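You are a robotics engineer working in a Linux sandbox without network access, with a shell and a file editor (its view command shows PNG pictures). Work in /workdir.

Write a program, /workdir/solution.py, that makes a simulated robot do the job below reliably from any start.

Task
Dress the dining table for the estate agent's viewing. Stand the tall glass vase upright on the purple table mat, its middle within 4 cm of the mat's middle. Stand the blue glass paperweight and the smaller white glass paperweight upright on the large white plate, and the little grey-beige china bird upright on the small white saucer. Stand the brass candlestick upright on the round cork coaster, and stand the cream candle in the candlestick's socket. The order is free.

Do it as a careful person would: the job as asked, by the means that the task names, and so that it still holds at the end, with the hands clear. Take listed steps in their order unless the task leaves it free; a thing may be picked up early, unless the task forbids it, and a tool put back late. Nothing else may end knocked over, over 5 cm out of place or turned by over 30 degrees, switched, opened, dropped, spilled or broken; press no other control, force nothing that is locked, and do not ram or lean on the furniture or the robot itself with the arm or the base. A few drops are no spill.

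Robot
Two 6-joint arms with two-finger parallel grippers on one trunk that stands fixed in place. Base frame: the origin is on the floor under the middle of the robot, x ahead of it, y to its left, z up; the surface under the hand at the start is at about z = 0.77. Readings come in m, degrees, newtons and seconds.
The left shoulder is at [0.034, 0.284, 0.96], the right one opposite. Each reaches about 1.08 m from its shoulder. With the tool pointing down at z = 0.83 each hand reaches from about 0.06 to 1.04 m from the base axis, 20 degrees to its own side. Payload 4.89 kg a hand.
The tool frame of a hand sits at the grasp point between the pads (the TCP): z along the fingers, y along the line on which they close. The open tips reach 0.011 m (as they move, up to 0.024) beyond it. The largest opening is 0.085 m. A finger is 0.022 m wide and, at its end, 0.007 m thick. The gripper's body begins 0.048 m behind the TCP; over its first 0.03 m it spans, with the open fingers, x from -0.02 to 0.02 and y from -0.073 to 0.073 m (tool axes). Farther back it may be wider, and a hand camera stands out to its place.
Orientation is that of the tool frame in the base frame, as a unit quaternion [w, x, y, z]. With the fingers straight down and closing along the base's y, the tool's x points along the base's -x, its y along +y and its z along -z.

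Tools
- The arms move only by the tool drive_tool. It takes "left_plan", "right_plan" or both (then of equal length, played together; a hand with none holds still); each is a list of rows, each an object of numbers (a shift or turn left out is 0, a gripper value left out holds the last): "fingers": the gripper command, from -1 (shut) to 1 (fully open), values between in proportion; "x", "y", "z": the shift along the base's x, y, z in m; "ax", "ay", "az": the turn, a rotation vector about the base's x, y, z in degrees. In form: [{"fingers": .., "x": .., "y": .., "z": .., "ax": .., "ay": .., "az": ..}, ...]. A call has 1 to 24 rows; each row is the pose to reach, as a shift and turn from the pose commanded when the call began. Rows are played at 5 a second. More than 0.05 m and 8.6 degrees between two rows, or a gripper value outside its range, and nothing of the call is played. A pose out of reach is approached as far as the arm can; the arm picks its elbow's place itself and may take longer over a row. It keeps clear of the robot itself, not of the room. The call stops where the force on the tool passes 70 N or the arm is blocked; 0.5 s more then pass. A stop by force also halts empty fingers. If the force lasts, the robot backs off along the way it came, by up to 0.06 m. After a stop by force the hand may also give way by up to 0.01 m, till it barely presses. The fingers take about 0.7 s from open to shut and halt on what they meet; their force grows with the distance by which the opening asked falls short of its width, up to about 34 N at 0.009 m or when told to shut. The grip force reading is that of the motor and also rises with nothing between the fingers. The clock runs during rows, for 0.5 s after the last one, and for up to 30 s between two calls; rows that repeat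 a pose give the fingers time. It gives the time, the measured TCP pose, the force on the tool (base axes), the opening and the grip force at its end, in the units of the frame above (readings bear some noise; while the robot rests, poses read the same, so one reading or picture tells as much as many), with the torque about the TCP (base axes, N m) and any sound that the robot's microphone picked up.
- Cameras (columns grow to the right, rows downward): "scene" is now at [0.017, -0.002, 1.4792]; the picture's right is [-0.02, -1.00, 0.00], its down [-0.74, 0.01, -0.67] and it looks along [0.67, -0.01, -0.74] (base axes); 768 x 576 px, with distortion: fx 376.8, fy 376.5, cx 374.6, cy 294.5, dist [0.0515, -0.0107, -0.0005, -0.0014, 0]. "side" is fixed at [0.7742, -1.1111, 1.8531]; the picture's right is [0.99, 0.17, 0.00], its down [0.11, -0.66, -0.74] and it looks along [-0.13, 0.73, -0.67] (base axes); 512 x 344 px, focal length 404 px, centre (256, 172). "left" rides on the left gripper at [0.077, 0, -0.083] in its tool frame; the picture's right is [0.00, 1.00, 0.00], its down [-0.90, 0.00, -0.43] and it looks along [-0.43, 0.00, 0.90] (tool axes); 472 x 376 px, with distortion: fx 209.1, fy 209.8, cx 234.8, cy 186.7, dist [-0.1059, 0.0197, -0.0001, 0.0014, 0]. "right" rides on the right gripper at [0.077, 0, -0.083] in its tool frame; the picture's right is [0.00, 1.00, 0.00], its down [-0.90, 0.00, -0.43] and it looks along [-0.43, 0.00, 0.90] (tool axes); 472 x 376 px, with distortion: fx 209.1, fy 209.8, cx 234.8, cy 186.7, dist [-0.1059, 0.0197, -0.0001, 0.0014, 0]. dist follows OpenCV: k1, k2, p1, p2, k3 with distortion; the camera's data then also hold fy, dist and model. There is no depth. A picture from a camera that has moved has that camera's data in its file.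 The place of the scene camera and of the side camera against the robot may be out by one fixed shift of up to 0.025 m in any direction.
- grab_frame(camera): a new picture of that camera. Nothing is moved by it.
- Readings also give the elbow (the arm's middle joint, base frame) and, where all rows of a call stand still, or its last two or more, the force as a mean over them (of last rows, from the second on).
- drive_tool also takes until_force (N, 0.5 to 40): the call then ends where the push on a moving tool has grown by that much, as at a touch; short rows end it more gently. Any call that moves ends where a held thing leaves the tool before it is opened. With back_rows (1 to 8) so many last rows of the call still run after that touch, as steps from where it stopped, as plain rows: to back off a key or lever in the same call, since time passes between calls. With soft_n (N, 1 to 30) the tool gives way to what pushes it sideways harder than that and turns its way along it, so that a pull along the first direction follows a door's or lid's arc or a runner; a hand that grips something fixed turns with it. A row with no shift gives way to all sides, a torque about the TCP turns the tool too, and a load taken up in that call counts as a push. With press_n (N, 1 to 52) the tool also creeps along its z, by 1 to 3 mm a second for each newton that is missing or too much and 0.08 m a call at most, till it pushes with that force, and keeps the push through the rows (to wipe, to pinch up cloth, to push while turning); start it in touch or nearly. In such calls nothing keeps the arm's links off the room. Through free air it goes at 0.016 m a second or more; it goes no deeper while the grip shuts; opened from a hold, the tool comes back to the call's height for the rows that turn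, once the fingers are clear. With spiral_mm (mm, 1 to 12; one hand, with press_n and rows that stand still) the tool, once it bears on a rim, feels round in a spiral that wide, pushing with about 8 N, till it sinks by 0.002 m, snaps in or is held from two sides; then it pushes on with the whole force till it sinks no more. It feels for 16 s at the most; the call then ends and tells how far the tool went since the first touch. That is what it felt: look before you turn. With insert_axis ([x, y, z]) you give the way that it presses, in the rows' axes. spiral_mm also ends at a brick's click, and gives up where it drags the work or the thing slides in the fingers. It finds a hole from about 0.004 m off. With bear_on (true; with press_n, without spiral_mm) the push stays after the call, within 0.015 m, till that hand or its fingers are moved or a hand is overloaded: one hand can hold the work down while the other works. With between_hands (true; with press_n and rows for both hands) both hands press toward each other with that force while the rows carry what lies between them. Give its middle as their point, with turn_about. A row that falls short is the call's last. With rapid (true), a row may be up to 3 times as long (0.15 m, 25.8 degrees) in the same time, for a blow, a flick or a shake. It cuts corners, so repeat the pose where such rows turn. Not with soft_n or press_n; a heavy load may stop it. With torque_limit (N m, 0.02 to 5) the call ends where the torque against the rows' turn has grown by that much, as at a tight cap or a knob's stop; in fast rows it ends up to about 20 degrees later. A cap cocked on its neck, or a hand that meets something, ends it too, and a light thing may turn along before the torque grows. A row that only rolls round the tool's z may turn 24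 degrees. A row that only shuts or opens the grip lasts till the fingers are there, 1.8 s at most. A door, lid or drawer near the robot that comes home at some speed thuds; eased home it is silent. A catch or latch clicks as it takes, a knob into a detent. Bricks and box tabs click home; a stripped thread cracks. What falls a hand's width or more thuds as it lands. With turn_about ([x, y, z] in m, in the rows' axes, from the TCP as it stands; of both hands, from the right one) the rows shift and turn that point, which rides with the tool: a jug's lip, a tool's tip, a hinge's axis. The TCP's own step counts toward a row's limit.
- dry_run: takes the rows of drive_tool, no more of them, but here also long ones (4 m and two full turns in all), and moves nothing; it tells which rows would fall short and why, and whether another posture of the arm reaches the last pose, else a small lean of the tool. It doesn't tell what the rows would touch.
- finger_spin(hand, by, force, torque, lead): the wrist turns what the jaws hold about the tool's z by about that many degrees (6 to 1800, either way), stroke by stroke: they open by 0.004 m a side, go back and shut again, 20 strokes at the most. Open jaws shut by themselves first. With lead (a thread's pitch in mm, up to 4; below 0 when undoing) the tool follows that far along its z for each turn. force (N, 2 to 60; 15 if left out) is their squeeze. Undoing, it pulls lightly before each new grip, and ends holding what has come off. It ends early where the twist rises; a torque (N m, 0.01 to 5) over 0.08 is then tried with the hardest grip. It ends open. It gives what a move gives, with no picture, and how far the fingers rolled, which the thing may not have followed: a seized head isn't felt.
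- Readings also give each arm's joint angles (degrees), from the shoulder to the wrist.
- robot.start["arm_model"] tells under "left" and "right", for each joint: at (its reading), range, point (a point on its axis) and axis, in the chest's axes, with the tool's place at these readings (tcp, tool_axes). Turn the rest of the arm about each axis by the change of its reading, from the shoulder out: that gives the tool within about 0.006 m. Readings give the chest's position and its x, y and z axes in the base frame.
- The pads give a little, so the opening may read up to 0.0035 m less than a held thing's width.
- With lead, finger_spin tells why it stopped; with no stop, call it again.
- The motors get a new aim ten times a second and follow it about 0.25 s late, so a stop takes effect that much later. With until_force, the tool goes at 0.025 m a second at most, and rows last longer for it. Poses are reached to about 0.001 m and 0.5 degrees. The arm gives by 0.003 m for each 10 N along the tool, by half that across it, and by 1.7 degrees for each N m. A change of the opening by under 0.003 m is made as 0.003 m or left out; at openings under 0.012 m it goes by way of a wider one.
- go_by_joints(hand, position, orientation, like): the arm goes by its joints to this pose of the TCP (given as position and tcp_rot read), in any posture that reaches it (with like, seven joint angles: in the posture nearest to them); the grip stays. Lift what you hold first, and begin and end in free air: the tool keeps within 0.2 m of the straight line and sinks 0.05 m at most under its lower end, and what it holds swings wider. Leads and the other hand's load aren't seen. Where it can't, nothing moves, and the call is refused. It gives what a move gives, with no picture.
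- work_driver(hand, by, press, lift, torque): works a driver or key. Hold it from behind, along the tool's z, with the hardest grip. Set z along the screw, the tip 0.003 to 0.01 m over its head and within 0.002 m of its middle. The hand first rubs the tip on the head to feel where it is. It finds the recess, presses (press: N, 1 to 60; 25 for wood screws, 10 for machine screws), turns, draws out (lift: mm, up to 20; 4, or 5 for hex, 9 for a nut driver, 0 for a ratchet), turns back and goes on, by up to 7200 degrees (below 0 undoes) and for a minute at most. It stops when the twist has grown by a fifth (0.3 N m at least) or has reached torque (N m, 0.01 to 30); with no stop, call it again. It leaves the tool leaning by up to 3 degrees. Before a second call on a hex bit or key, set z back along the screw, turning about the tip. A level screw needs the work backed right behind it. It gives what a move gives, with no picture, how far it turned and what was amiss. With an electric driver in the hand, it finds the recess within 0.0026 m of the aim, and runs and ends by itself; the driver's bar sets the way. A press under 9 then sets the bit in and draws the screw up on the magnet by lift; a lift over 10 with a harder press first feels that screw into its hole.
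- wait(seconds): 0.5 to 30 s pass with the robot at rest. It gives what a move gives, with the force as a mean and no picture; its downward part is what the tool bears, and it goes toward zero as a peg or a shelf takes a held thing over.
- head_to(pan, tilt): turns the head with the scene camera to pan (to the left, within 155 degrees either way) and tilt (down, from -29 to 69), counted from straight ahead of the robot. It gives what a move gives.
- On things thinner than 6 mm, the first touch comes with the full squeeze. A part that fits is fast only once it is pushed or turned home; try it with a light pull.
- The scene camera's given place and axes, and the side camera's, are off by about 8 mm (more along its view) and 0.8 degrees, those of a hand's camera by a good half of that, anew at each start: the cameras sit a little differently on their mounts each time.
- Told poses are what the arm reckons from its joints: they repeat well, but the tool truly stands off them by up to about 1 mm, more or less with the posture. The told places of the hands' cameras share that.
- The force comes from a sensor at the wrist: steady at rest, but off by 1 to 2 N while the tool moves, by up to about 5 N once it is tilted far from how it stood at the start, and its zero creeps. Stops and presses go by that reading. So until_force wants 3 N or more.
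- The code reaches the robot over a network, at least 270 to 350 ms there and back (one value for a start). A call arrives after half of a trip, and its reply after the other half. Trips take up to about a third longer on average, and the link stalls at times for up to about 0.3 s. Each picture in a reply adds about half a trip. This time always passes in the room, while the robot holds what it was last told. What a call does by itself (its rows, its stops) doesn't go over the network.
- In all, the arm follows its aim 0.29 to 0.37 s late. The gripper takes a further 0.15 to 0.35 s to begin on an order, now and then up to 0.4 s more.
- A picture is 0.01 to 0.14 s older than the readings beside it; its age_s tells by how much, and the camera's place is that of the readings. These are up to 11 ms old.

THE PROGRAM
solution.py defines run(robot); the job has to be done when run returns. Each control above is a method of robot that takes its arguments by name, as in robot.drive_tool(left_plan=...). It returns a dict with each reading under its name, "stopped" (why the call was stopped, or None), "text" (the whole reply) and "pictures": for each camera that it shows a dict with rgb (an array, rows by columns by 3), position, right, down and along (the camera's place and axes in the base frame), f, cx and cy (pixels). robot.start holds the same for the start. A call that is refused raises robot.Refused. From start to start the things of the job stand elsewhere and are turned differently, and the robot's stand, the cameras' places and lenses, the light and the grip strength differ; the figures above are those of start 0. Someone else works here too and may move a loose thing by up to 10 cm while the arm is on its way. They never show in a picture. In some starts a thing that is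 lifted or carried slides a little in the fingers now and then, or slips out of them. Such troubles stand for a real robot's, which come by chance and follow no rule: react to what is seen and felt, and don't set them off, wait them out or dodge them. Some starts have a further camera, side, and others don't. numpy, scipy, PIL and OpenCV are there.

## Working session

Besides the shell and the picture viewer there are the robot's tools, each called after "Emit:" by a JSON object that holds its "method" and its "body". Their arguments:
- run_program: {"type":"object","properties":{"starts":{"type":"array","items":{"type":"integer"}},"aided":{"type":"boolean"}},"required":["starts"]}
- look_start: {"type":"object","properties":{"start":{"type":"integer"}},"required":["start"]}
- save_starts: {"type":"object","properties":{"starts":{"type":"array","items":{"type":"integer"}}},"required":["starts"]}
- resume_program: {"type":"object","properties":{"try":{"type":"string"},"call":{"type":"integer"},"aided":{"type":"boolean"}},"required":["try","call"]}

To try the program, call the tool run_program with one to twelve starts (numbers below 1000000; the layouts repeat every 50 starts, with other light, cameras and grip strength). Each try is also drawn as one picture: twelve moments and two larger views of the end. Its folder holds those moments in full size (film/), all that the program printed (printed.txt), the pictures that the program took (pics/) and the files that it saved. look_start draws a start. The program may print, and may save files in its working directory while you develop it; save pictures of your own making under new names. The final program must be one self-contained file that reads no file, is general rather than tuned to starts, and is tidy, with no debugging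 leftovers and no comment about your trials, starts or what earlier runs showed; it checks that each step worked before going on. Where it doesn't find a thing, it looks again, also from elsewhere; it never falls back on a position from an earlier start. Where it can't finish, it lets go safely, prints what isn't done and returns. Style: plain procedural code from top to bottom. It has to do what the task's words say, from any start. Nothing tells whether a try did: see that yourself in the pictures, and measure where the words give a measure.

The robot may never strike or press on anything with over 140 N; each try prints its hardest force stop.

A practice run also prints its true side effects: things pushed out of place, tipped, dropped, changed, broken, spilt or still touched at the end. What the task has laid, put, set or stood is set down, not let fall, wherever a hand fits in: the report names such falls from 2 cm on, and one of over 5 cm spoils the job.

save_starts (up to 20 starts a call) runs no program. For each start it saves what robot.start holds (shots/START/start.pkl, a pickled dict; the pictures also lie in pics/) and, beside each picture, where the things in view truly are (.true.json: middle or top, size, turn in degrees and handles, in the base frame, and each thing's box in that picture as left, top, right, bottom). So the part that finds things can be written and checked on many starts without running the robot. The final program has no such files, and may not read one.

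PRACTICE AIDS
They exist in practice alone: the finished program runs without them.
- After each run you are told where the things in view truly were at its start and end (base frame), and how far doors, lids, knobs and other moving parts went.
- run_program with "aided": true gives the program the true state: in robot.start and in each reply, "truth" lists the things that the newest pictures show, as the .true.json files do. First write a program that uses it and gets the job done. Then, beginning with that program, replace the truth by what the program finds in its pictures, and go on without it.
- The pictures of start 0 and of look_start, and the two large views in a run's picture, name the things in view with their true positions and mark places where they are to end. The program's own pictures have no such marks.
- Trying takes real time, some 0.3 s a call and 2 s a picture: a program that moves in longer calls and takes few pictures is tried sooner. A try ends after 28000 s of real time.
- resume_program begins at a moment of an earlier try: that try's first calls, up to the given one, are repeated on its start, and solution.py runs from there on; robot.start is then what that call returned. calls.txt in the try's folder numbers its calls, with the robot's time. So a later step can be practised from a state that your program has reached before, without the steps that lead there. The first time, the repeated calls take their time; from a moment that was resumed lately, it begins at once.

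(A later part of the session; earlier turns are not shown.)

```bash
cd /workdir && cat src/c_vision.py
```

```text
# ---------------------------------------------------------------- what the things look like

def ring(radius, z, count=60):
    angles = np.linspace(0, 2 * np.pi, count, endpoint=False)
    return np.stack([radius * np.cos(angles), radius * np.sin(angles), np.full(count, z)], 1)


def turned(*profile, count=60):
    """Points of a convex solid of revolution, from pairs of radius and height."""
    return np.concatenate([ring(radius, z, count) for radius, z in profile])


def oval(centre, radii, pitch=0.0):
    ball = turned(*[(np.sin(a), np.cos(a)) for a in np.linspace(0, np.pi, 17)], count=28)
    points = centre + (ball * radii) @ turn([0, 1, 0], -pitch).T
    return np.maximum(points, [-1, -1, 0])


def box(xs, ys, zs):
    return np.array(list(product(xs, ys, zs)))


# Each shape is a list of convex parts, in axes that have their origin in the middle of its foot.
SHAPES = {
    "vase": [ring(0.0585, VASE_HEIGHT - 0.001)],
    "mat": [box((-0.109, 0.109), (-0.146, 0.146), (0.005,))],
    "plate": [ring(0.135, 0.0245, 90)],
    "saucer": [ring(0.075, 0.0195)],
    "coaster": [ring(0.0497, 0.005)],
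    "blue": [oval([0, 0, 0.036], [0.0347] * 3)],
    "white": [oval([0, 0, 0.0195], [0.0297, 0.0297, 0.0265])],
    "bird": [turned((1, 0), (1, 0.006)) * [0.0285, 0.021, 1], oval([0.0015, 0, 0.021], [0.024, 0.0155, 0.018], 15),
             oval([0.0185, 0, 0.0425], [0.0105] * 3), oval([-0.0305, 0, 0.028], [0.0195, 0.007, 0.003], -24)],
    "stick": [turned((0.0455, 0.001), (0.014, 0.024)), turned((0.007, 0.045), (0.013, 0.08), count=24),
              turned((0.021, 0.106), (0.008, 0.097), count=36),
              turned((0.012, 0.107), (CUP_RADIUS, STICK_HEIGHT), count=36)],
    "candle": [turned((CANDLE_RADIUS, 0), (CANDLE_RADIUS, 0.179), (0.002, CANDLE_LENGTH), count=36)],
    "salt": [turned((0.016, 0), (0.017, 0.055), (0.016, 0.08), (0.008, 0.088), count=36)],
}

# Colours against the wood of the table, as (pale, green, bright): the middle, and the spread.
COLOURS = {
    "wood": ((0.0, -0.005, -0.05), (0.17, 0.03, 0.35)),
    "pale": ((0.48, 0.075, 0.3), (0.11, 0.045, 0.32)),
    "blue": ((0.80, 0.13, 0.0), (0.09, 0.04, 0.35)),
    "purple": ((0.68, -0.3, -0.25), (0.17, 0.11, 0.3)),
    "brass": ((-0.08, 0.21, 0.05), (0.25, 0.07, 0.5)),
    "cork": ((0.19, 0.09, 0.12), (0.06, 0.025, 0.14)),
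    "black": ((0.45, 0.04, -1.1), (0.25, 0.08, 0.33)),
}
# The colour that fills a thing, and the colour that its edge is told by.
LOOKS = {"vase": ("line", "line"), "mat": ("purple", "purple"), "plate": ("china", "china"), "saucer": ("china", "china"),
         "coaster": ("cork", "cork"), "blue": ("blue", "glossy"), "white": ("pale", "glossy"),
         "bird": ("pale", "glossy"), "stick": ("brass", "brass"), "candle": ("pale", "pale"), "salt": ("pale", "glossy")}
# How a thing's colour differs from the china that it stands on, as weights that give 1 at its edge.
TINTS = {"blue": (9, 0, 0), "white": (0, -50, 0), "bird": (-22, 0, 0)}


# ---------------------------------------------------------------- pictures

def project(view, points):
    """Pixel positions of points; those behind the camera or far aside land outside the picture."""
    local = (points - view["position"]) @ view["axes"]
    depth = np.maximum(local[..., 2], 1e-3)
    x, y = local[..., 0] / depth, local[..., 1] / depth
    k1, k2, p1, p2, k3 = view["dist"]
    rr = np.minimum(x * x + y * y, 3.0)
    gain = 1 + rr * (k1 + rr * (k2 + rr * k3))
    u = x * gain + 2 * p1 * x * y + p2 * (rr + 2 * x * x)
    v = y * gain + 2 * p2 * x * y + p1 * (rr + 2 * y * y)
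    return np.clip(np.stack([u, v], -1) * view["focal"] + view["centre"], -2000, 3000)


def read(image, pixels):
    """The image at a table of pixel positions, zero outside it."""
    return cv2.remap(image, pixels.astype(np.float32), None, cv2.INTER_LINEAR)


def table_grid(xs, ys, step):
    x, y = np.meshgrid(np.arange(*xs, step), np.arange(*ys, step), indexing="ij")
    return np.stack([x, y, np.full(x.shape, TABLE)], -1)


def develop(camera, picture):
    """Turn a picture into a view: the camera as calibrated, colours against the wood, and what the robot hides."""
    shift_by, turn_by = state["mounts"].get(camera, (np.zeros(3), np.eye(3)))
    axes = np.array([picture["right"], picture["down"], picture["along"]], float).T
    view = {"camera": camera, "position": picture["position"] + axes @ shift_by, "axes": axes @ turn_by,
            "focal": np.array([picture["f"], picture.get("fy", picture["f"])]),
            "centre": np.array([picture["cx"], picture["cy"]]), "dist": picture.get("dist", np.zeros(5))}
    logs = np.log(cv2.GaussianBlur(picture["rgb"].astype(np.float32), (0, 0), 0.6) + 6)
    colour = logs @ np.array([[-0.55, -0.83, 0], [-0.28, 1.38, 1], [0.83, -0.55, 0]], np.float32)
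    samples = read(colour, project(view, table_grid((0.45, 1.2), (-0.8, 0.8), 0.008))).reshape(-1, 3)
    wood = samples[(samples[:, 0] < -0.35) & (samples[:, 2] > 3.5)]
    if len(wood) > 300 or camera not in state["wood"]:
        state["wood"][camera] = np.median(wood, 0) if len(wood) else np.array([-0.57, -0.11, 4.7], np.float32)
    view["colour"] = colour - state["wood"][camera]
    view["bright"] = view["colour"][..., 2].copy()
    smooth = cv2.GaussianBlur(view["colour"], (0, 0), 0.7)
    odds = {name: np.exp(-0.5 * (((smooth - middle) / spread) ** 2).sum(2)) / np.prod(spread) ** 0.5
            for name, (middle, spread) in COLOURS.items()}
    total = sum(odds.values()) + 1e-5
    view["share"] = {name: (value / total).astype(np.float32) for name, value in odds.items()}
    view["share"]["china"] = view["share"]["pale"] + view["share"]["blue"]
    view["share"]["glossy"] = sum(view["share"][name] for name in ("china", "black", "cork"))
    view["seen"] = 1 - robot_mask(view).astype(np.float32)
    return view


def pad(hand, side):
    """Corners of a finger's pad in the tool's axes."""
    width = opening(hand)
    tip = tip_reach(width)
    return box((-0.011, 0.011), (side * width / 2, side * (width / 2 + 0.0075)), (tip - 0.037, tip))


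def paint(mask, view, points):
    ahead = points[unit(points - view["position"]) @ view["axes"][:, 2] > 0.2]
    if len(ahead):
        cv2.fillConvexPoly(mask, cv2.convexHull(project(view, ahead).round().astype(np.int32)), 1)


def robot_mask(view):
    mask = np.zeros(view["colour"].shape[:2], np.uint8)
    ball = turned(*[(np.sin(a), np.cos(a)) for a in np.linspace(0, np.pi, 7)], count=12)
    for hand in SIDE:
        p, rot = pose(hand)
        if hand == view["camera"]:
            dark = cv2.morphologyEx((view["share"]["black"] > 0.5).astype(np.uint8), cv2.MORPH_OPEN, np.ones((7, 7)))
            labels, _ = ndimage.label(dark)
            mask |= np.isin(labels, labels[-1][labels[-1] > 0])
            for side in (1, -1):
                paint(mask, view, p + pad(hand, side) @ rot.T)
            continue
        _, _, centres, radii = body(hand, p[None], rot[None], opening(hand))
        for centre, radius in zip(centres[0], radii):
            paint(mask, view, centre + (radius + 0.008) * ball)
    return cv2.dilate(mask, np.ones((5, 5)))


# ---------------------------------------------------------------- fitting shapes to a view

def outline(view, parts, count=80):
    """Points along the silhouette of convex parts, and its outward normals in the picture."""
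    hulls = []
    for points in parts:
        pixels = project(view, points).astype(np.float32)
        order = cv2.convexHull(pixels, returnPoints=False)[:, 0]
        order = np.r_[order, order[0]]
        along = np.r_[0, np.cumsum(np.linalg.norm(np.diff(pixels[order], axis=0), axis=1))]
        hulls.append((points[order], pixels[order], along))
    spacing = sum(along[-1] for _, _, along in hulls) / count + 1e-6
    found, normals = [], []
    for k, (points, _, along) in enumerate(hulls):
        marks = np.arange(0.5 * spacing, along[-1], spacing)[:, None] + np.array([0, -0.3, 0.3]) * spacing
        spots = np.stack([np.interp(marks % (along[-1] + 1e-9), along, c) for c in points.T], -1)
        pixels = project(view, spots)
        keep = np.ones(len(spots), bool)
        for _, other, _ in hulls[:k] + hulls[k + 1:]:
            edge, offset = np.diff(other, axis=0), pixels[:, :1] - other[:-1]
            inset = (edge[:, 0] * offset[..., 1] - edge[:, 1] * offset[..., 0]) / (np.linalg.norm(edge, axis=1) + 1e-9)
            keep &= inset.min(1) < -1
        found.append(spots[keep, 0])
        normals.append(unit(pixels[keep, 2] - pixels[keep, 1] + 1e-9)[:, ::-1] * [1, -1])
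    return np.concatenate(found), np.concatenate(normals)


def support(view, colour, points, normals, gaps):
    """How well the picture bears out each row of outline points, from 0 to 1; gaps are in pixels."""
    pixels = project(view, points)
    total = 0
    for gap in gaps:
        inner, outer = pixels - gap * normals, pixels + gap * normals
        if colour == "line":
            darker = np.minimum(read(view["bright"], inner), read(view["bright"], outer)) - read(view["bright"], pixels)
            total += np.clip(darker / min(0.4, 0.12 * (gap - 1.5)), 0, 1)
        else:
            total += np.maximum(read(view["share"][colour], inner) - read(view["share"][colour], outer), 0)
    seen = read(view["seen"], inner) * read(view["seen"], outer)
    return (total * seen).sum(1) / len(gaps) / np.maximum(seen.sum(1), 0.5 * len(normals) + 1e-6)


def climb(judge, start, steps, rounds):
    """Pattern search with shrinking steps; judge scores many rows of parameters at once."""
    moves = np.array(list(product(*[(0, -step, step) if step else (0,) for step in steps])))
    best = np.array(start, float)
    for scale in 0.6 ** np.arange(rounds):
        for _ in range(5):
            k = int(np.argmax(judge(best + scale * moves, scale)))
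            best = best + scale * moves[k]
            if k == 0:
                break
    return best


def placed(parts, place, yaw):
    return [place + points @ turn(UP, yaw).T for points in parts]


def pixel_size(view, point):
    return np.linalg.norm(point - view["position"]) / view["focal"][0]


def refine(view, parts, colour, place, yaw, step, yaw_step):
    """Settle a shape on the picture's edges: its place, its turn and its score."""
    size = pixel_size(view, place + parts[0].mean(0))
    finest = max(1.5, 0.002 / size)

    def judge(rows, scale):
        (x, y, heading_now), moved = rows[0], rows - rows[0]
        here = np.array([x, y, place[2]])
        points, normals = outline(view, placed(parts, here, heading_now), 140)
        swing = np.radians(moved[:, 2, None, None]) * np.cross(UP, points - here)
        gap = max(finest, 1.3 * scale * step / size)
        gaps = (0.004 / size + 1.5,) if colour == "line" else (0.4 * gap, gap, 1.6 * gap)
        return support(view, colour, points + swing + (moved * [1, 1, 0])[:, None], normals, gaps)

    x, y, yaw = climb(judge, (*place[:2], yaw), (0.7 * step, 0.7 * step, 0.7 * yaw_step), 7)
    place = np.array([x, y, place[2]])
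    points, normals = outline(view, placed(parts, place, yaw), 140)
    gap = 0.004 / size + 1.5 if colour == "line" else 1.4 * finest
    return place, yaw, float(support(view, colour, points[None], normals, (gap,))[0])


def silhouette(view, parts):
    mask = np.zeros(view["seen"].shape, np.uint8)
    for points in parts:
        paint(mask, view, points)
    return mask


def filled(view, parts, colour):
    """The share of a shape's silhouette that has this colour."""
    inside = (silhouette(view, parts) > 0) & (view["seen"] > 0)
    return float(view["share"][colour][inside].sum() / (inside.sum() + 1))


def search(view, parts, looks, places, step, yaws=(0,), keep=4):
    """The best fits of a shape over the given places and turns, the best first."""
    fill, edge = looks
    middle = max(parts, key=lambda points: np.ptp(points, axis=0).prod()).mean(0) * UP
    likely = np.ones_like(view["seen"]) if fill == "line" else np.maximum(view["share"][fill], view["seen"] == 0)
    places = places[read(cv2.dilate(likely, np.ones((7, 7))), project(view, places + middle)[None])[0] > 0.3]
    if not len(places):
        return []
    cells = np.floor(places[:, :2] / (0.25 * np.linalg.norm(places.mean(0) - view["position"]))) @ [1000, 1]
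    rough = []
    for label in np.unique(cells):
        group = places[cells == label]
        anchor = group.mean(0)
        size = pixel_size(view, anchor + middle)
        gap = 0.004 / size + 1.5 if edge == "line" else 0.7 * step / size + 1
        for yaw in yaws:
            points, normals = outline(view, placed(parts, anchor, yaw), 48)
            if len(points):
                scores = support(view, edge, points + (group - anchor)[:, None], normals, (gap,))
                rough += [(scores[k], group[k], yaw) for k in np.argsort(-scores)[:3]]
    peaks, fits = [], []
    for _, place, yaw in sorted(rough, key=lambda fit: -fit[0]):
        if len(peaks) < keep and all(flat(place - p) > 0.03 or abs((yaw - y + 180) % 360 - 180) > 60 for p, y in peaks):
            peaks.append((place, yaw))
    for peak in peaks:
        place, yaw, score = refine(view, parts, edge, *peak, step, yaws[1] - yaws[0] if len(yaws) > 1 else 0)
        if fill != "line":
            score *= min(1, filled(view, placed(parts, place, yaw), fill) / 0.6)
        fits.append((score, place, yaw))
    return sorted(fits, key=lambda fit: -fit[0])


def calibrate_hand(hand, pictures):
    """Find where the hand's camera really sits, from the open fingertips in its pictures, the newest last."""
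    state["mounts"].pop(hand, None)
    view = develop(hand, pictures[-1])
    view["seen"][:] = 1
    red = np.max([picture["rgb"][..., 0] for picture in pictures], 0)
    view["share"]["finger"] = np.clip(1 - red.astype(np.float32) / 170, 0, 1)
    p, rot = pose(hand)
    points, normals = outline(view, [p + pad(hand, side) @ rot.T for side in (1, -1)], 300)
    _, y, z = ((points - p) @ rot).T
    from_tip = tip_reach(opening(hand)) - z
    free = (from_tip < 0.011) | ((np.abs(y) < opening(hand) / 2 + 0.001) & (from_tip < 0.033))
    local, normals = (points[free] - view["position"]) @ view["axes"], normals[free]

    def judge(rows, scale):
        moved = local - rows[:, None, :3]
        moved -= np.radians(rows[:, 3, None, None]) * np.cross(UP, moved)
        gap = max(1.0, 4 * scale)
        return support(view, "finger", view["position"] + moved @ view["axes"].T, normals, (0.4 * gap, gap, 1.6 * gap))

    span = np.arange(-0.018, 0.0181, 0.002)
    rows = np.array(list(product(span, span, 2 * span[4:-4], (0,))))
    best = climb(judge, rows[np.argmax(judge(rows, 1))], (0.0015, 0.0015, 0.002, 0.5), 7)
    state["mounts"][hand] = best[:3], turn(UP, best[3])
    return float(judge(best[None], 0.6)[0])
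```

```bash
cd /workdir && cat src/d_find.py src/z_dev.py
```

```text
# ---------------------------------------------------------------- finding the things

# In the order in which they are sought: the least score that counts as a find, and the step between the turns tried.
SOUGHT = {"plate": (0.45, 0), "saucer": (0.5, 0), "blue": (0.4, 0), "stick": (0.45, 0), "coaster": (0.45, 0),
          "vase": (0.28, 0), "mat": (0.4, 6), "candle": (0.55, 6), "bird": (0.35, 30), "salt": (0.5, 0),
          "white": (0.42, 0)}
# Small pale things that compete for the same spots, with a handicap for the shape that half fits the others too.
LOOK_ALIKES = {"bird": 0.15, "salt": 0.0, "white": 0.0}
LEAST_CANDLE_SCORE = 0.2
TABLE_MIDDLE = np.array([0.8, 0.0, TABLE])


def take_picture(camera):
    return state["robot"].grab_frame(camera=camera)["pictures"][camera]


def look(camera):
    return develop(camera, take_picture(camera))


def parts_of(name, thing):
    return [thing["foot"] + points @ thing["rot"].T for points in SHAPES[name]]


def middle_of(name, thing):
    return thing["foot"] + (CANDLE_LENGTH / 2 if name == "candle" else 0) * thing["rot"][:, 2]


def isolate(view, name):
    """A copy of the view in which the other things are blanked out and bare china counts as background."""
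    others = {**state["things"], **{held["name"]: held_thing(hand) for hand, held in state["held"].items()}}
    others.pop(name, None)
    seen, share = view["seen"].copy(), dict(view["share"])
    if name == "candle":
        seen *= silhouette(view, [table_grid((state["edge"] + 0.02, 1.3), (-0.9, 0.9), 0.03).reshape(-1, 3)])
    for other in sorted(others, key=lambda other: other in SUPPORTS):
        parts = parts_of(other, others[other])
        if other == "vase":
            seen *= 1 - 0.55 * silhouette(view, [np.concatenate(
                [parts[0] - depth * UP for depth in np.linspace(0, VASE_HEIGHT, 12)])])
            continue
        mask = cv2.dilate(silhouette(view, parts), np.ones((5, 5))) > 0
        if other not in SUPPORTS or name in SUPPORTS:
            seen[mask] = 0
            continue
        china = mask & (view["share"]["china"] > 0.5) & (seen > 0)
        if other in RIMS and name in TINTS and china.sum() > 50:
            tint = cv2.GaussianBlur(view["colour"], (0, 0), 1.0) - np.median(view["colour"][china], 0)
            unlike = 0.5 + 0.5 * np.tanh(2 * (tint @ np.array(TINTS[name], np.float32) - 1))
            for colour in set(LOOKS[name]):
                share[colour] = np.where(mask, view["share"]["glossy"] * unlike, share[colour])
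    return {**view, "seen": seen, "share": share}


def in_sight(view, name, thing):
    """The share of the thing's outline that this view would show."""
    points, _ = outline(view, parts_of(name, thing))
    return float(read(view["seen"], project(view, points)[None]).mean()) if len(points) else 0.0


def candidates(view, name, centre, reach, near_yaws=()):
    """Poses within reach of a centre, and near one of the turns if any are given, in which the thing fits the view."""
    step = 0.004 if name == "vase" else 0.007
    places = table_grid(*[(c - reach, c + reach + step / 2) for c in centre[:2]], step).reshape(-1, 3)
    places = places[(places[:, 0] > state["edge"] - 0.02) & (places[:, 0] < 1.25) & (np.abs(places[:, 1]) < 0.85)]
    for other, radius in SUPPORTS.items():
        if other in state["things"] and name not in SUPPORTS:
            places[np.linalg.norm(places - state["things"][other]["foot"], axis=1) < radius, 2] = SEAT
    rest, offset = np.eye(3), np.zeros(3)
    if name == "candle":
        rest, offset = turn([0, 1, 0], 90), np.array([-CANDLE_LENGTH / 2, 0, CANDLE_RADIUS])
    yaw_step = SOUGHT[name][1]
    yaws = np.arange(0, 180 if name == "mat" else 360, yaw_step or 360)
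    if near_yaws and yaw_step:
        yaws = [yaw + k * yaw_step for yaw in near_yaws for k in (-1, 0, 1)]
    parts = [offset + points @ rest.T for points in SHAPES[name]]
    fits = []
    for batch in np.array_split(places, len(places) // 30000 + 1) if len(places) else ():
        fits += search(view, parts, LOOKS[name], batch, step, yaws, keep=4 if reach > 0.05 else 3)
    return [{"foot": place + turn(UP, yaw) @ offset, "rot": turn(UP, yaw) @ rest, "yaw": yaw, "score": score}
            for score, place, yaw in sorted(fits, key=lambda fit: -fit[0])]


def weigh(views, name, guess):
    """Check a guess in all the views that would show it: their common fit and mean score, or None if none does."""
    fits, weights = [], []
    for view in views:
        shown = in_sight(view, name, guess)
        if shown > 0.3:
            yaws = (guess["yaw"], guess["yaw"] + 180) if name == "bird" else (guess["yaw"],)
            found = candidates(view, name, middle_of(name, guess), 0.02, yaws)
            fits.append(found[0] if found else {**guess, "score": 0.0})
            weights.append(shown / pixel_size(view, middle_of(name, guess)))
    if not fits:
        return None
    scores, feet = (np.array([fit[key] for fit in fits]) for key in ("score", "foot"))
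    trust = (scores * weights) ** 2 + 1e-9
    best = fits[int(np.argmax(trust))]
    foot = np.average(feet, 0, trust * (np.linalg.norm(feet - best["foot"], axis=1) < 0.015))
    return {**best, "foot": foot, "score": float(np.average(scores, weights=weights))}


def find(views, name, centre=TABLE_MIDDLE, reach=0.85):
    """Seek a thing around a centre, or on the whole table: its pose, or None."""
    views = [isolate(view, name) for view in views]
    guesses = [fit for view in views for fit in candidates(view, name, centre, reach)[:3]]
    if len(views) > 1:
        guesses = [weigh(views, name, guess) for guess in guesses if guess["score"] > 0.7 * SOUGHT[name][0]]
    best = max((guess for guess in guesses if guess), key=lambda guess: guess["score"], default=None)
    return best if best and best["score"] > SOUGHT[name][0] else None


def follow(views, name, reach=0.13):
    """Bring a known thing's pose up to date, also if it has been moved; returns how far its foot is from before."""
    old = state["things"][name]
    new = weigh([isolate(view, name) for view in views], name, old)
    if new is None or new["score"] < 1.4 * SOUGHT[name][0]:
        wider = find(views, name, middle_of(name, old), reach)
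        if wider and (new is None or wider["score"] > new["score"] + 0.05):
            new = wider
    if new is None or new["score"] < 0.8 * SOUGHT[name][0]:
        raise Trouble(f"the {name} is not to be seen where it was")
    state["things"][name] = new
    return flat(new["foot"] - old["foot"])


def table_edge(view):
    """Where the table's near edge is; its front face shows as 3 cm more of wood."""
    grid = table_grid((0.3, 0.7), (-0.4, 0.4), 0.005)
    pixels = project(view, grid)
    seen = read(view["seen"], pixels)
    wood = (read(view["share"]["wood"], pixels) * seen).sum(1) / (seen.sum(1) + 1)
    return float(grid[np.argmax(wood > 0.5), 0, 0]) + 0.03


def calibrate_scene(scene, hand_views):
    """Find where the head camera really sits, from the things that the hands' cameras see as well."""
    pixels, points = [], []
    for name in ("plate", "saucer", "blue", "stick", "coaster", "vase"):
        rough = find([scene], name)
        exact = rough and find(hand_views, name, rough["foot"], 0.09)
        if exact:
            pixels.append(project(scene, np.concatenate(parts_of(name, rough)).mean(0)))
            points.append(np.concatenate(parts_of(name, exact)).mean(0))

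    def misfit(mount):
        moved = {**scene, "position": scene["position"] + scene["axes"] @ mount[:3],
                 "axes": scene["axes"] @ turn(mount[3:], 1)}
        return np.r_[(project(moved, np.array(points)) - pixels).ravel(), mount[:3] / 0.02, mount[3:]]

    if points:
        mount = least_squares(misfit, np.zeros(6), loss="soft_l1", x_scale=[0.02] * 3 + [1] * 3).x
        state["mounts"]["scene"] = mount[:3], turn(mount[3:], 1)


def confirm_bird(view):
    """From afar the salt shaker may pass for the bird; a close view tells them apart."""
    bird = state["things"].pop("bird")
    for salt in candidates(isolate(view, "salt"), "salt", bird["foot"], 0.025):
        if salt["score"] > bird["score"] + 0.05 and flat(salt["foot"] - bird["foot"]) < 0.035:
            state["things"]["salt"] = salt
            raise Trouble("what looked like the bird is the salt shaker")
    state["things"]["bird"] = bird


def cork_shows(view):
    """Whether the coaster's edge shows round the candlestick's foot."""
    stick = state["things"]["stick"]
    brass = cv2.dilate(silhouette(view, parts_of("stick", stick)), np.ones((3, 3)))
    around = silhouette(view, [stick["foot"] + ring(0.058, 0)]) > brass
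    return view["share"]["cork"][around].mean() > 0.006


def find_socket(view):
    """The middle of the socket's mouth as this view shows it."""
    follow([view], "stick")
    view = isolate(view, "stick")
    view["share"]["hole"] = np.clip(1 - np.exp(view["bright"]), 0, 1)
    top = state["things"]["stick"]["foot"] + STICK_HEIGHT * UP
    top, _, score = refine(view, [ring(SOCKET_RADIUS, 0)], "hole", top, 0, 0.003, 0)
    if score < 0.15:
        raise Trouble("the socket is not to be seen")
    return top


def pointedness(view, end, outward):
    """From -1 at the lying candle's flat foot to 1 at its wick, by the length over which it narrows; 0 if unseen."""
    along, aside = np.arange(-0.05, 0.02, 0.001), np.arange(-0.015, 0.0151, 0.001)
    across = unit(np.cross(outward, end - view["position"]))
    pixels = project(view, end + along[:, None, None] * outward + aside[:, None] * across)
    width = read(view["share"]["china"], pixels).sum(1)
    width /= np.median(width[:15]) + 1e-6
    last = int(np.argmax(width < 0.15))
    if last < 35 or read(view["seen"], pixels[last - 12:last + 2]).min() < 0.5:
        return 0.0
    return float(np.clip(((width[last - 20:last] < 0.8).sum() - 6.5) / 3.5, -1, 1))


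def fit_candle(view, candle):
    """Settle an upright candle on a view: its height, and its place and lean across the view."""
    ahead = unit(at_height(candle["foot"] - view["position"], 0))
    shifts = np.array([UP, np.cross(UP, ahead)])

    def posed(row):
        return {**candle, "foot": candle["foot"] + row[:2] @ shifts, "rot": turn(ahead, row[2]) @ candle["rot"]}

    def judge(rows, scale):
        here, moved = posed(rows[0]), (rows - rows[0])[:, None]
        points, normals = outline(view, parts_of("candle", here), 240)
        points = points + moved[..., :2] @ shifts + np.cross(np.radians(moved[..., 2:]) * ahead, points - here["foot"])
        gap = max(1.5, 0.007 * scale / pixel_size(view, candle["foot"]))
        return support(view, "china", points, normals, (0.4 * gap, gap, 1.6 * gap))

    best = climb(judge, np.zeros(3), (0.004, 0.003, 1.5), 9)
    return {**posed(best), "score": float(judge(best[None], 0)[0])}


def take_stock(views, settled):
    """Confirm the known things and seek the rest all over the table; the settled ones keep their close-up poses."""
    things = state["things"]
    for name in [name for name in SOUGHT if name in things]:
        if name == "candle" and not lying(things[name]):
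            if max(fit_candle(view, things[name])["score"] for view in views) < LEAST_CANDLE_SCORE:
                del things[name]
            continue
        fit = weigh([isolate(view, name) for view in views], name, things[name])
        if fit and fit["score"] < SOUGHT[name][0]:
            del things[name]
        elif fit and flat(fit["foot"] - things[name]["foot"]) > 0.015 and name not in settled:
            things[name] = fit
    for rivals in [(name,) for name in SOUGHT if name not in LOOK_ALIKES] + [LOOK_ALIKES]:
        while fits := {name: fit for name in rivals if name not in things and (fit := find(views, name))}:
            surest = max(fits, key=lambda name: fits[name]["score"] - LOOK_ALIKES.get(name, 0))
            things[surest] = fits[surest]


# ---- development logging
import pickle, time, functools, traceback
LOG=[]; STACK=[]
def trace(*a):
    with open('trace.txt','a') as f: print(*a,file=f)
NAMES={'vase':'vase','mat':'mat','plate':'plate','bird':'bird','saucer':'saucer','candlestick':'stick','coaster':'coaster','candle':'candle','shaker':'salt'}
def truth_of(r):
    T={}
    for t in r.get('truth',[]):
        n=t['name']
        n=('blue' if t['size'][0]>0.07 else 'white') if n=='glass paperweight' else NAMES.get(n.split()[-1])
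        if n: T[n]=t
    return T
def take_picture(cam):
    import copy
    r=state['robot'].grab_frame(camera=cam)
    LOG.append(dict(tag='/'.join(STACK),cam=cam,pic=r['pictures'][cam],truth=truth_of(r),now={k:v for k,v in state['now'].items() if k not in('pictures','text','truth','arm_model')},
        state=copy.deepcopy({k:state[k] for k in('things','held','mounts','wood','edge') if k in state})))
    trace('   pic',len(LOG)-1,cam)
    return r['pictures'][cam]
_command=command; _last={}
def command(name,**a):
    r=_command(name,**a)
    if r['stopped'] and 'as much as was asked' not in r['stopped']: print('STOP',r['time_s'],'/'.join(STACK),r['stopped'][:70])
    n=state['now']; hs=[h for h in SIDE if h+'_plan' in a]; ch=[]
    for k,t in truth_of(r).items():
        if k in _last and (np.linalg.norm(np.array(t['centre'])-_last[k]['centre'])>0.0015 or t['tilt']!=_last[k]['tilt']): ch.append(f"{k}{t['centre']} y{t['yaw']:.0f} t{t['tilt']} f{t['foot_top_z'][0]}")
        _last[k]=t
    trace(f"{n['time_s']:.1f}",*[f"{h[0]}{len(a[h+'_plan'])} {np.round(pose(h)[0],4).tolist()} F{n[h+'_contact_force']} w{opening(h)}" for h in hs],(r['stopped'] or '')[11:60],*ch)
    return r
def brief(x):
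    if isinstance(x,np.ndarray): return str(np.round(x,4).tolist()) if x.size<4 else '.'
    if isinstance(x,dict): return f"<{brief(x['foot'])} y{x.get('yaw',0):.0f} s{x.get('score',0):.2f} ax{brief(x['rot'][:,2])}>" if 'foot' in x else '.'
    if isinstance(x,(list,tuple)): return '('+','.join(brief(y) for y in x[:4])+')'
    if isinstance(x,float): return f'{x:.4f}'
    return str(x) if not callable(x) else '.'
def watched(f,push):
    def g(*a,**k):
        if push: STACK.append(f.__name__+(':'+a[0] if a and isinstance(a[0],str) and a[0] not in SIDE else '')); trace('>>','/'.join(STACK))
        try:
            r=f(*a,**k)
            if not push or r is not None: trace('   =',f.__name__,*[x for x in a if isinstance(x,str)],brief(r),brief(state['things'][a[1]]) if f.__name__=='follow' else '')
            if f.__name__=='take_stock': trace(*[f"   {n} {brief(t)}\n" for n,t in state['things'].items()])
            if f.__name__=='make_up_for_slide' and r: print(f'SLIDE {r*1000:.0f}',STACK[0])
            if f.__name__=='try_socket': print(f'poke {r*1000:.1f}',end=' ')
            if f.__name__=='close_in' and not r: print('replan',a[0],end=' ')
            return r
        except Trouble as e: trace('   !',f.__name__,e); raise
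        finally:
            if push: STACK.pop()
    return g
for _n in 'get_ready survey do_job close_in set_down inspect_candle turn_candle_round line_up try_socket watch_vase let_go glance'.split(): globals()[_n]=watched(globals()[_n],True)
for _n in 'pointedness make_up_for_slide cork_shows follow calibrate_hand find_socket fit_candle take_stock level_vase'.split(): globals()[_n]=watched(globals()[_n],False)
_note=note_candle
def note_candle(hand,c):
    _note(hand,c); trace('   in hand',brief(state['held'][hand]['foot']),brief(state['held'][hand]['rot'][:,2]))
_shift=shift
def shift(hands,by,step,**o):
    a=held_thing(hands[0])['foot'] if STACK and STACK[-1]=='try_socket' else None
    r=_shift(hands,by,step,**o)
    if a is not None: trace('   foot',brief(a),brief(held_thing(hands[0])['foot']))
    return r
_run=run
def run(robot):
    t0=time.time()
    try: _run(robot)
    except Exception: traceback.print_exc(file=__import__('sys').stdout)
    finally: pickle.dump(LOG,open('log.pkl','wb'))
    print('real',round(time.time()-t0),'robot',state['now']['time_s'])
```

```bash
cd /workdir && sed -n 1,330p src/e_job.py
```

```text
# ---------------------------------------------------------------- looking over the table

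# Places of the left hand (mirrored for the right) with the turn and the tilt of the tool, from which the table is seen.
LOOKOUTS = [((0.50, 0.36, 1.2), -10, 12), ((0.64, 0.2, 1.24), 15, 5), ((0.66, 0.56, 1.16), -45, 15)]


def lookout_poses(lookout):
    (x, y, z), yaw, tilt = lookout
    return {hand: (np.array([x, y * side, z]), aim(yaw * side, tilt)) for hand, side in SIDE.items()}


def get_ready():
    """Raise the hands over everything, and calibrate the cameras."""
    command("head_to", pan=0, tilt=45)
    raised = {hand: (at_height(pose(hand)[0], 1.21), pose(hand)[1]) for hand in SIDE}
    pictures = {hand: [] for hand in SIDE}
    for poses in (raised, {hand: park_pose(hand) for hand in SIDE}, lookout_poses(LOOKOUTS[0])):
        go_both(poses, width=FULL_OPENING)
        for hand in SIDE:
            pictures[hand].append(take_picture(hand))
    for hand in SIDE:
        calibrate_hand(hand, pictures[hand])
    scene = take_picture("scene")
    state["edge"] = table_edge(develop("scene", scene)) - 0.03
    calibrate_scene(develop("scene", scene), [develop(hand, pictures[hand][-1]) for hand in SIDE])
    state["edge"] = table_edge(develop("scene", scene))


def survey():
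    """Look over the whole table, and from further places for as long as something is missing."""
    for lookout in LOOKOUTS:
        for hand, goal in sorted(lookout_poses(lookout).items(), key=lambda item: pose(item[0])[0][2]):
            if np.linalg.norm(pose(hand)[0] - goal[0]) > 0.01:
                travel(hand, *goal, width=FULL_OPENING)
        take_stock([look(camera) for camera in ("scene", *SIDE)], [name for name in JOBS if in_place(name)])
        if all(name in state["things"] for pair in JOBS.items() for name in pair):
            return


def glance(cameras, name):
    """Bring a thing's place up to date where these cameras show it; returns how far it has moved."""
    views = [look(camera) for camera in cameras]
    shown = max(in_sight(isolate(view, name), name, state["things"][name]) for view in views)
    try:
        return follow(views, name)
    except Trouble:
        if shown > 0.6:
            raise
        return 0.0


# ---------------------------------------------------------------- where the things belong

# What is stood on what, in the order of work, and how far from the middle it may end.
JOBS = {"vase": "mat", "blue": "plate", "white": "plate", "bird": "saucer", "stick": "coaster", "candle": "stick"}
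LEEWAY = {"vase": 0.03, "blue": 0.058, "white": 0.06, "bird": 0.022, "stick": 0.018, "candle": 0.012}


def in_place(name):
    thing, under = state["things"].get(name), state["things"].get(JOBS[name])
    return bool(thing and under) and not lying(thing) and flat(thing["foot"] - under["foot"]) < LEEWAY[name]


def goal_of(name):
    """Where the thing's foot is to go; the paperweights share the plate's well."""
    middle = state["things"][JOBS[name]]["foot"]
    if name == "candle":
        return middle + STICK_HEIGHT * UP
    middle = at_height(middle, SEAT)
    if JOBS[name] != "plate":
        return middle
    fellow = "white" if name == "blue" else "blue"
    if not in_place(fellow):
        return middle + (0.04 if name == "blue" else -0.045) * unit(at_height(middle - arm_base("right"), 0))
    away = at_height(middle - state["things"][fellow]["foot"], 0)
    return middle + np.clip(0.085 - flat(away), 0.03, 0.055) * unit(away + 1e-9)


# ---------------------------------------------------------------- taking and setting down with one hand

def spheres(points, radius):
    return np.c_[points, np.full(len(points), radius)]


# The hand that is preferred, the TCP's height over the foot, the opening on the way in, the width that is held,
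# the height of carrying, and spheres that cover the thing (the candlestick also as low as it may slide).
GRIPS = {
    "blue": {"hand": "right", "height": 0.030, "open": 0.085, "width": 0.0755, "lift": 0.04,
             "cover": spheres([(0, 0, 0.036)], 0.038)},
    "white": {"hand": "right", "height": 0.024, "open": 0.078, "width": 0.0595, "lift": 0.04,
              "cover": spheres([(0, 0, 0.028)], 0.03)},
    "bird": {"hand": "left", "height": 0.033, "open": 0.06, "width": 0.031, "lift": 0.04,
             "cover": np.r_[spheres([(0.006, 0, 0.023), (-0.006, 0, 0.023)], 0.025),
                            spheres([(-0.037, 0, 0.03)], 0.014)]},
    "stick": {"hand": "left", "height": 0.134, "open": 0.06, "width": 0.0275, "lift": 0.04,
              "cover": np.r_[spheres(ring(0.034, -0.004, 10), 0.012), spheres([(0, 0, 0.04), (0, 0, 0.1)], 0.03)]},
    "candle": {"hand": "left", "height": 0.094, "open": 0.04, "width": 0.0208, "lift": 0.03,
               "cover": spheres(np.linspace(0.01, 0.19, 10)[:, None] * UP, 0.012)},
}


def grasp_point(name):
    thing = state["things"][name]
    point = thing["foot"] + GRIPS[name]["height"] * thing["rot"][:, 2]
    return point + 0.0163 * UP if lying(thing) else point


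def grasp_turns(name, stays_lying):
    """The ways of pointing the tool at a thing: turn, tilt, and how awkward that is."""
    yaw = state["things"][name]["yaw"]
    if name == "candle" and not stays_lying:
        return [(yaw + skew, -45, abs(skew) / 4) for skew in range(-12, 13, 2)]
    if name in ("candle", "bird"):
        return [(yaw + flip + skew, tilt, abs(skew) / 10 + abs(tilt) / 20)
                for flip, skew, tilt in product((0, 180), (-10, 0, 10), range(-30, 31, 10))]
    return [(yaw, tilt, tilt / 20) for yaw, tilt in product(range(-90, 91, 10), range(0, 41, 10))]


def plan_grasp(name, hand, goals):
    """The best tool axes for taking a thing and for leaving it in one of the goal poses, or None."""
    thing, grip, p = state["things"][name], GRIPS[name], grasp_point(name)
    moves = np.array([goal["rot"] @ thing["rot"].T for goal in goals])
    places = np.array([goal["foot"] for goal in goals]) + moves @ (p - thing["foot"])
    way = unit(at_height(places[0] - p, 0) + 1e-9)
    best, best_cost = None, np.inf
    for yaw, tilt, awkward in grasp_turns(name, lying(goals[0])):
        rot = aim(yaw, tilt)
        slack, roll, free = clearance(hand, p + np.linspace(0, 0.09, 4)[:, None] * UP, np.array([rot] * 4),
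                                      grip["open"], skip=(name,))
        if slack.min() < 0 or free.min() < 0.002:
            continue
        rots = moves @ rot
        there = np.array([clearance(hand, spots, rots, grip["open"], skip=(name,))
                          for spots in (places, places + 0.04 * UP, places - 0.08 * rots[:, :, 2])])
        slack_there, roll_there, free_there = there[:, 0].min(0), there[0, 1], there[:, 2].min(0)
        cost = awkward + 0.5 * abs(rot[:, 1] @ way) + (abs(roll[0]) + np.abs(roll_there)) / 120
        cost += 200 * (max(0, 0.025 - free.min()) + np.maximum(0, 0.025 - free_there))
        cost += np.maximum(0, 8 - np.minimum(slack_there, slack.min())) / 4
        if name == "candle" and not lying(goals[0]):
            cost += np.abs(bearing(rots[:, :, 2].T) + 35 * SIDE[hand]) / 10
        else:
            cost += np.degrees(Rotation.from_matrix(moves).magnitude()) / 120
        cost[(slack_there < 0) | (free_there < 0.002)] = np.inf
        k = int(np.argmin(cost))
        if cost[k] < best_cost:
            best, best_cost = (rot, rots[k], goals[k]), cost[k]
    return best


def upright_goals(name):
    return [{"foot": goal_of(name), "rot": turn(UP, yaw)} for yaw in range(0, 360, 10)]


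def choose_grasp(name, goals):
    """Plan with the preferred hand, else with the other; the idle hand is parked."""
    for hand in (GRIPS[name]["hand"], opposite(GRIPS[name]["hand"])):
        park(opposite(hand))
        plan = plan_grasp(name, hand, goals)
        if plan:
            return hand, *plan
    raise Trouble(f"no way of taking the {name}")


def close_in(name, hand, rot):
    """Bring the open hand down round a thing, looking at each stage; False if the thing is no longer as planned for."""
    planned = state["things"][name]
    travel(hand, grasp_point(name) + 0.09 * UP, rot, width=GRIPS[name]["open"])
    for height, leeway in ((0.045, 0.02), (0.0, 0.006)):
        before, view = grasp_point(name), look(hand)
        follow([view], name)
        if name == "bird":
            confirm_bird(view)
        moved = grasp_point(name) - before
        turned_by = abs((state["things"][name]["yaw"] - planned["yaw"] + 180) % 360 - 180)
        askew = turned_by > 4 if name == "candle" else 12 < turned_by < 168
        if askew or flat(moved) > 0.02 or abs(moved @ rot[:, 1]) > leeway:
            return False
        if go(hand, grasp_point(name) + height * UP, rot, step=0.005, until_force=5):
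            return False
    return filled(isolate(look(hand), name), parts_of(name, state["things"][name]), LOOKS[name][0]) > 0.15


def take(name, goals):
    """Take hold of a thing and lift it: the hand, the tool axes to leave it with, and the goal chosen."""
    grip = GRIPS[name]
    for _ in range(5):
        hand, rot, rot_to, goal = choose_grasp(name, goals())
        if close_in(name, hand, rot):
            break
        rise(hand, grasp_point(name)[2] + 0.09)
        if name == "candle":
            inspect_candle()
    else:
        raise Trouble(f"the {name} does not stay where it is seen")
    set_jaws([hand], grip["width"] - 0.011)
    if abs(opening(hand) - grip["width"]) > 0.005:
        set_jaws([hand], grip["open"])
        raise Trouble(f"the fingers did not close on the {name}")
    (p, rot), thing = pose(hand), state["things"].pop(name)
    foot, axes = rot.T @ (thing["foot"] - p) * [1, 0, 1], rot.T @ thing["rot"]
    if lying(thing):
        axes = Rotation.align_vectors([axes[:, 2] * [1, 0, 1]], [axes[:, 2]])[0].as_matrix() @ axes
    state["held"][hand] = {"name": name, "foot": foot, "rot": axes, "width": opening(hand), "cover": grip["cover"],
                           "origin": (p + rot @ foot, rot)}
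    if name != "candle":
        note_pattern(look(hand), hand)
    shift([hand], grip["lift"] * UP, 0.008)
    check_hold(hand)
    return hand, rot_to, goal


def holding(hand):
    return opening(hand) > state["held"][hand]["width"] - 0.005


def check_hold(hand):
    if not holding(hand):
        raise Trouble(f"the {state['held'][hand]['name']} has slipped out of the fingers")


def place_for(hand, foot, rot):
    """Where the TCP has to be, with these axes, to bring the held thing's foot to a place."""
    return foot - rot @ state["held"][hand]["foot"]


def note_pattern(view, hand):
    """Remember what the held thing looks like between the fingers: points in the tool's axes, and their brightness."""
    (p, rot), held = pose(hand), state["held"][hand]
    front = held["foot"] + GRIPS[held["name"]]["height"] * held["rot"][:, 2] + held["width"] / 4 * unit(CAMERA_IN_HAND)
    span = np.arange(-0.03, 0.0301, 0.001)
    points = front + np.array(list(product(span, span))) @ [np.cross(unit(CAMERA_IN_HAND), [0, 1, 0]), [0, 1, 0]]
    pixels = project(view, p + points @ rot.T)[None]
    inside = read(cv2.erode(silhouette(view, parts_of(held["name"], held_thing(hand))), np.ones((3, 3))), pixels)[0] > 0
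    held["pattern"] = points[inside], read(view["bright"], pixels)[0][inside]


def make_up_for_slide(hand):
    """Look whether the held thing has slid down in the fingers, and raise the hand by as much; returns how much."""
    held = state["held"][hand]
    if "pattern" not in held:
        return 0.0
    view, (p, rot), (points, before) = look(hand), pose(hand), held["pattern"]
    slides = np.arange(0, LONGEST_SLIDE + 0.001, 0.001)
    now = read(view["bright"], project(view, p + points @ rot.T - slides[:, None, None] * UP))
    likeness = unit(now - now.mean(1, keepdims=True)) @ unit(before - before.mean())
    if likeness.max() < likeness[slides < 0.008].max() + 0.05:
        return 0.0
    slide = slides[np.argmax(likeness)]
    held["foot"] = held["foot"] - slide * rot[2]
    note_pattern(view, hand)
    shift([hand], slide * UP, 0.008)
    check_hold(hand)
    return slide


def carry(hand, foot, rot):
    """Bring the held thing's foot to a place, in short stretches where it would strike something if it slid down."""
    stops = clear_way(hand, (place_for(hand, foot, rot), rot), opening(hand), 0.012)
    (places, rots), load = sample(hand, stops, 0.015, 7), load_of(hand)
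    lowest = places[:, None] + np.einsum("nij,mj->nmi", rots, load[:, :3]) - LONGEST_SLIDE * UP
    close = (gap_to_things(lowest, load[:, 3]) < 0.003) & ("pattern" in state["held"][hand])
    for rows in np.split(np.arange(len(places)), [k for k in range(2, len(places), 2) if close[k:k + 2].any()]):
        places += make_up_for_slide(hand) * UP
        stopped = play({hand: (places[rows], rots[rows])})
        check_hold(hand)
        check_arrival(hand, places[rows[-1]], stopped)


def release(hand):
    """Open the hand, and note where the thing is left."""
    thing, name = held_thing(hand), state["held"].pop(hand)["name"]
    yaw = bearing(thing["rot"][:, 2 if lying(thing) else 0])
    state["things"][name] = {**thing, "yaw": yaw}
    set_jaws([hand], GRIPS[name]["open"])


def set_down(hand, foot, rot):
    """Lower what the hand holds till it is borne, let go of it and draw back."""
    make_up_for_slide(hand)
    name, place = state["held"][hand]["name"], place_for(hand, foot, rot)
    touched = go(hand, place + 0.012 * UP, rot, step=0.004, until_force=4)
    check_hold(hand)
    if not touched or pose(hand)[0][2] > place[2] + 0.016:
        touched = go(hand, place - 0.023 * UP, rot, step=0.0015, until_force=3)
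        check_hold(hand)
    if not touched or pose(hand)[0][2] > place[2] + 0.02:
        raise Trouble(f"the {name} does not come to stand at the right height")
    release(hand)
    go(hand, pose(hand)[0] - 0.08 * rot[:, 2], step=0.02)


def rise(hand, z):
    if pose(hand)[0][2] < z - 0.005:
        go(hand, at_height(pose(hand)[0], z), step=0.015)


def stand(name):
    """Stand a paperweight, the bird or the candlestick in its place."""
    hand, rot, _ = take(name, lambda: upright_goals(name))
    above = (GRIPS[name]["lift"] - (SEAT - TABLE)) * UP
    glance(["scene"], JOBS[name])
    for _ in range(3):
        carry(hand, goal_of(name) + above, rot)
        if glance([hand, "scene"], JOBS[name]) < 0.01:
            break
    if go(hand, place_for(hand, goal_of(name), rot) + above, rot, step=0.01):
        raise Trouble(f"the {name} was held up over the {JOBS[name]}")
    set_down(hand, goal_of(name), rot)
    view = look(hand)
    follow([view], name)
    if name == "stick" and not cork_shows(view):
        del state["things"]["coaster"]
        raise Trouble("no coaster shows under the candlestick")


# ---------------------------------------------------------------- the candle

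def inspect_candle():
    """Look at the lying candle from straight above, to tell its flat foot from its pointed end."""
    for aside in (0, 0, 0.05, -0.05):
        candle = state["things"]["candle"]
        aimed_at, rot = middle_of("candle", candle), aim((candle["yaw"] + 90) % 180 - 90, -15)
        hand = "left" if aimed_at[1] > -0.1 else "right"
        park(opposite(hand))
        travel(hand, aimed_at + 0.26 * UP + aside * rot[:, 1] - rot @ CAMERA_IN_HAND, rot, width=FULL_OPENING)
        view = look(hand)
        follow([view], "candle")
        view, candle = isolate(view, "candle"), state["things"]["candle"]
```

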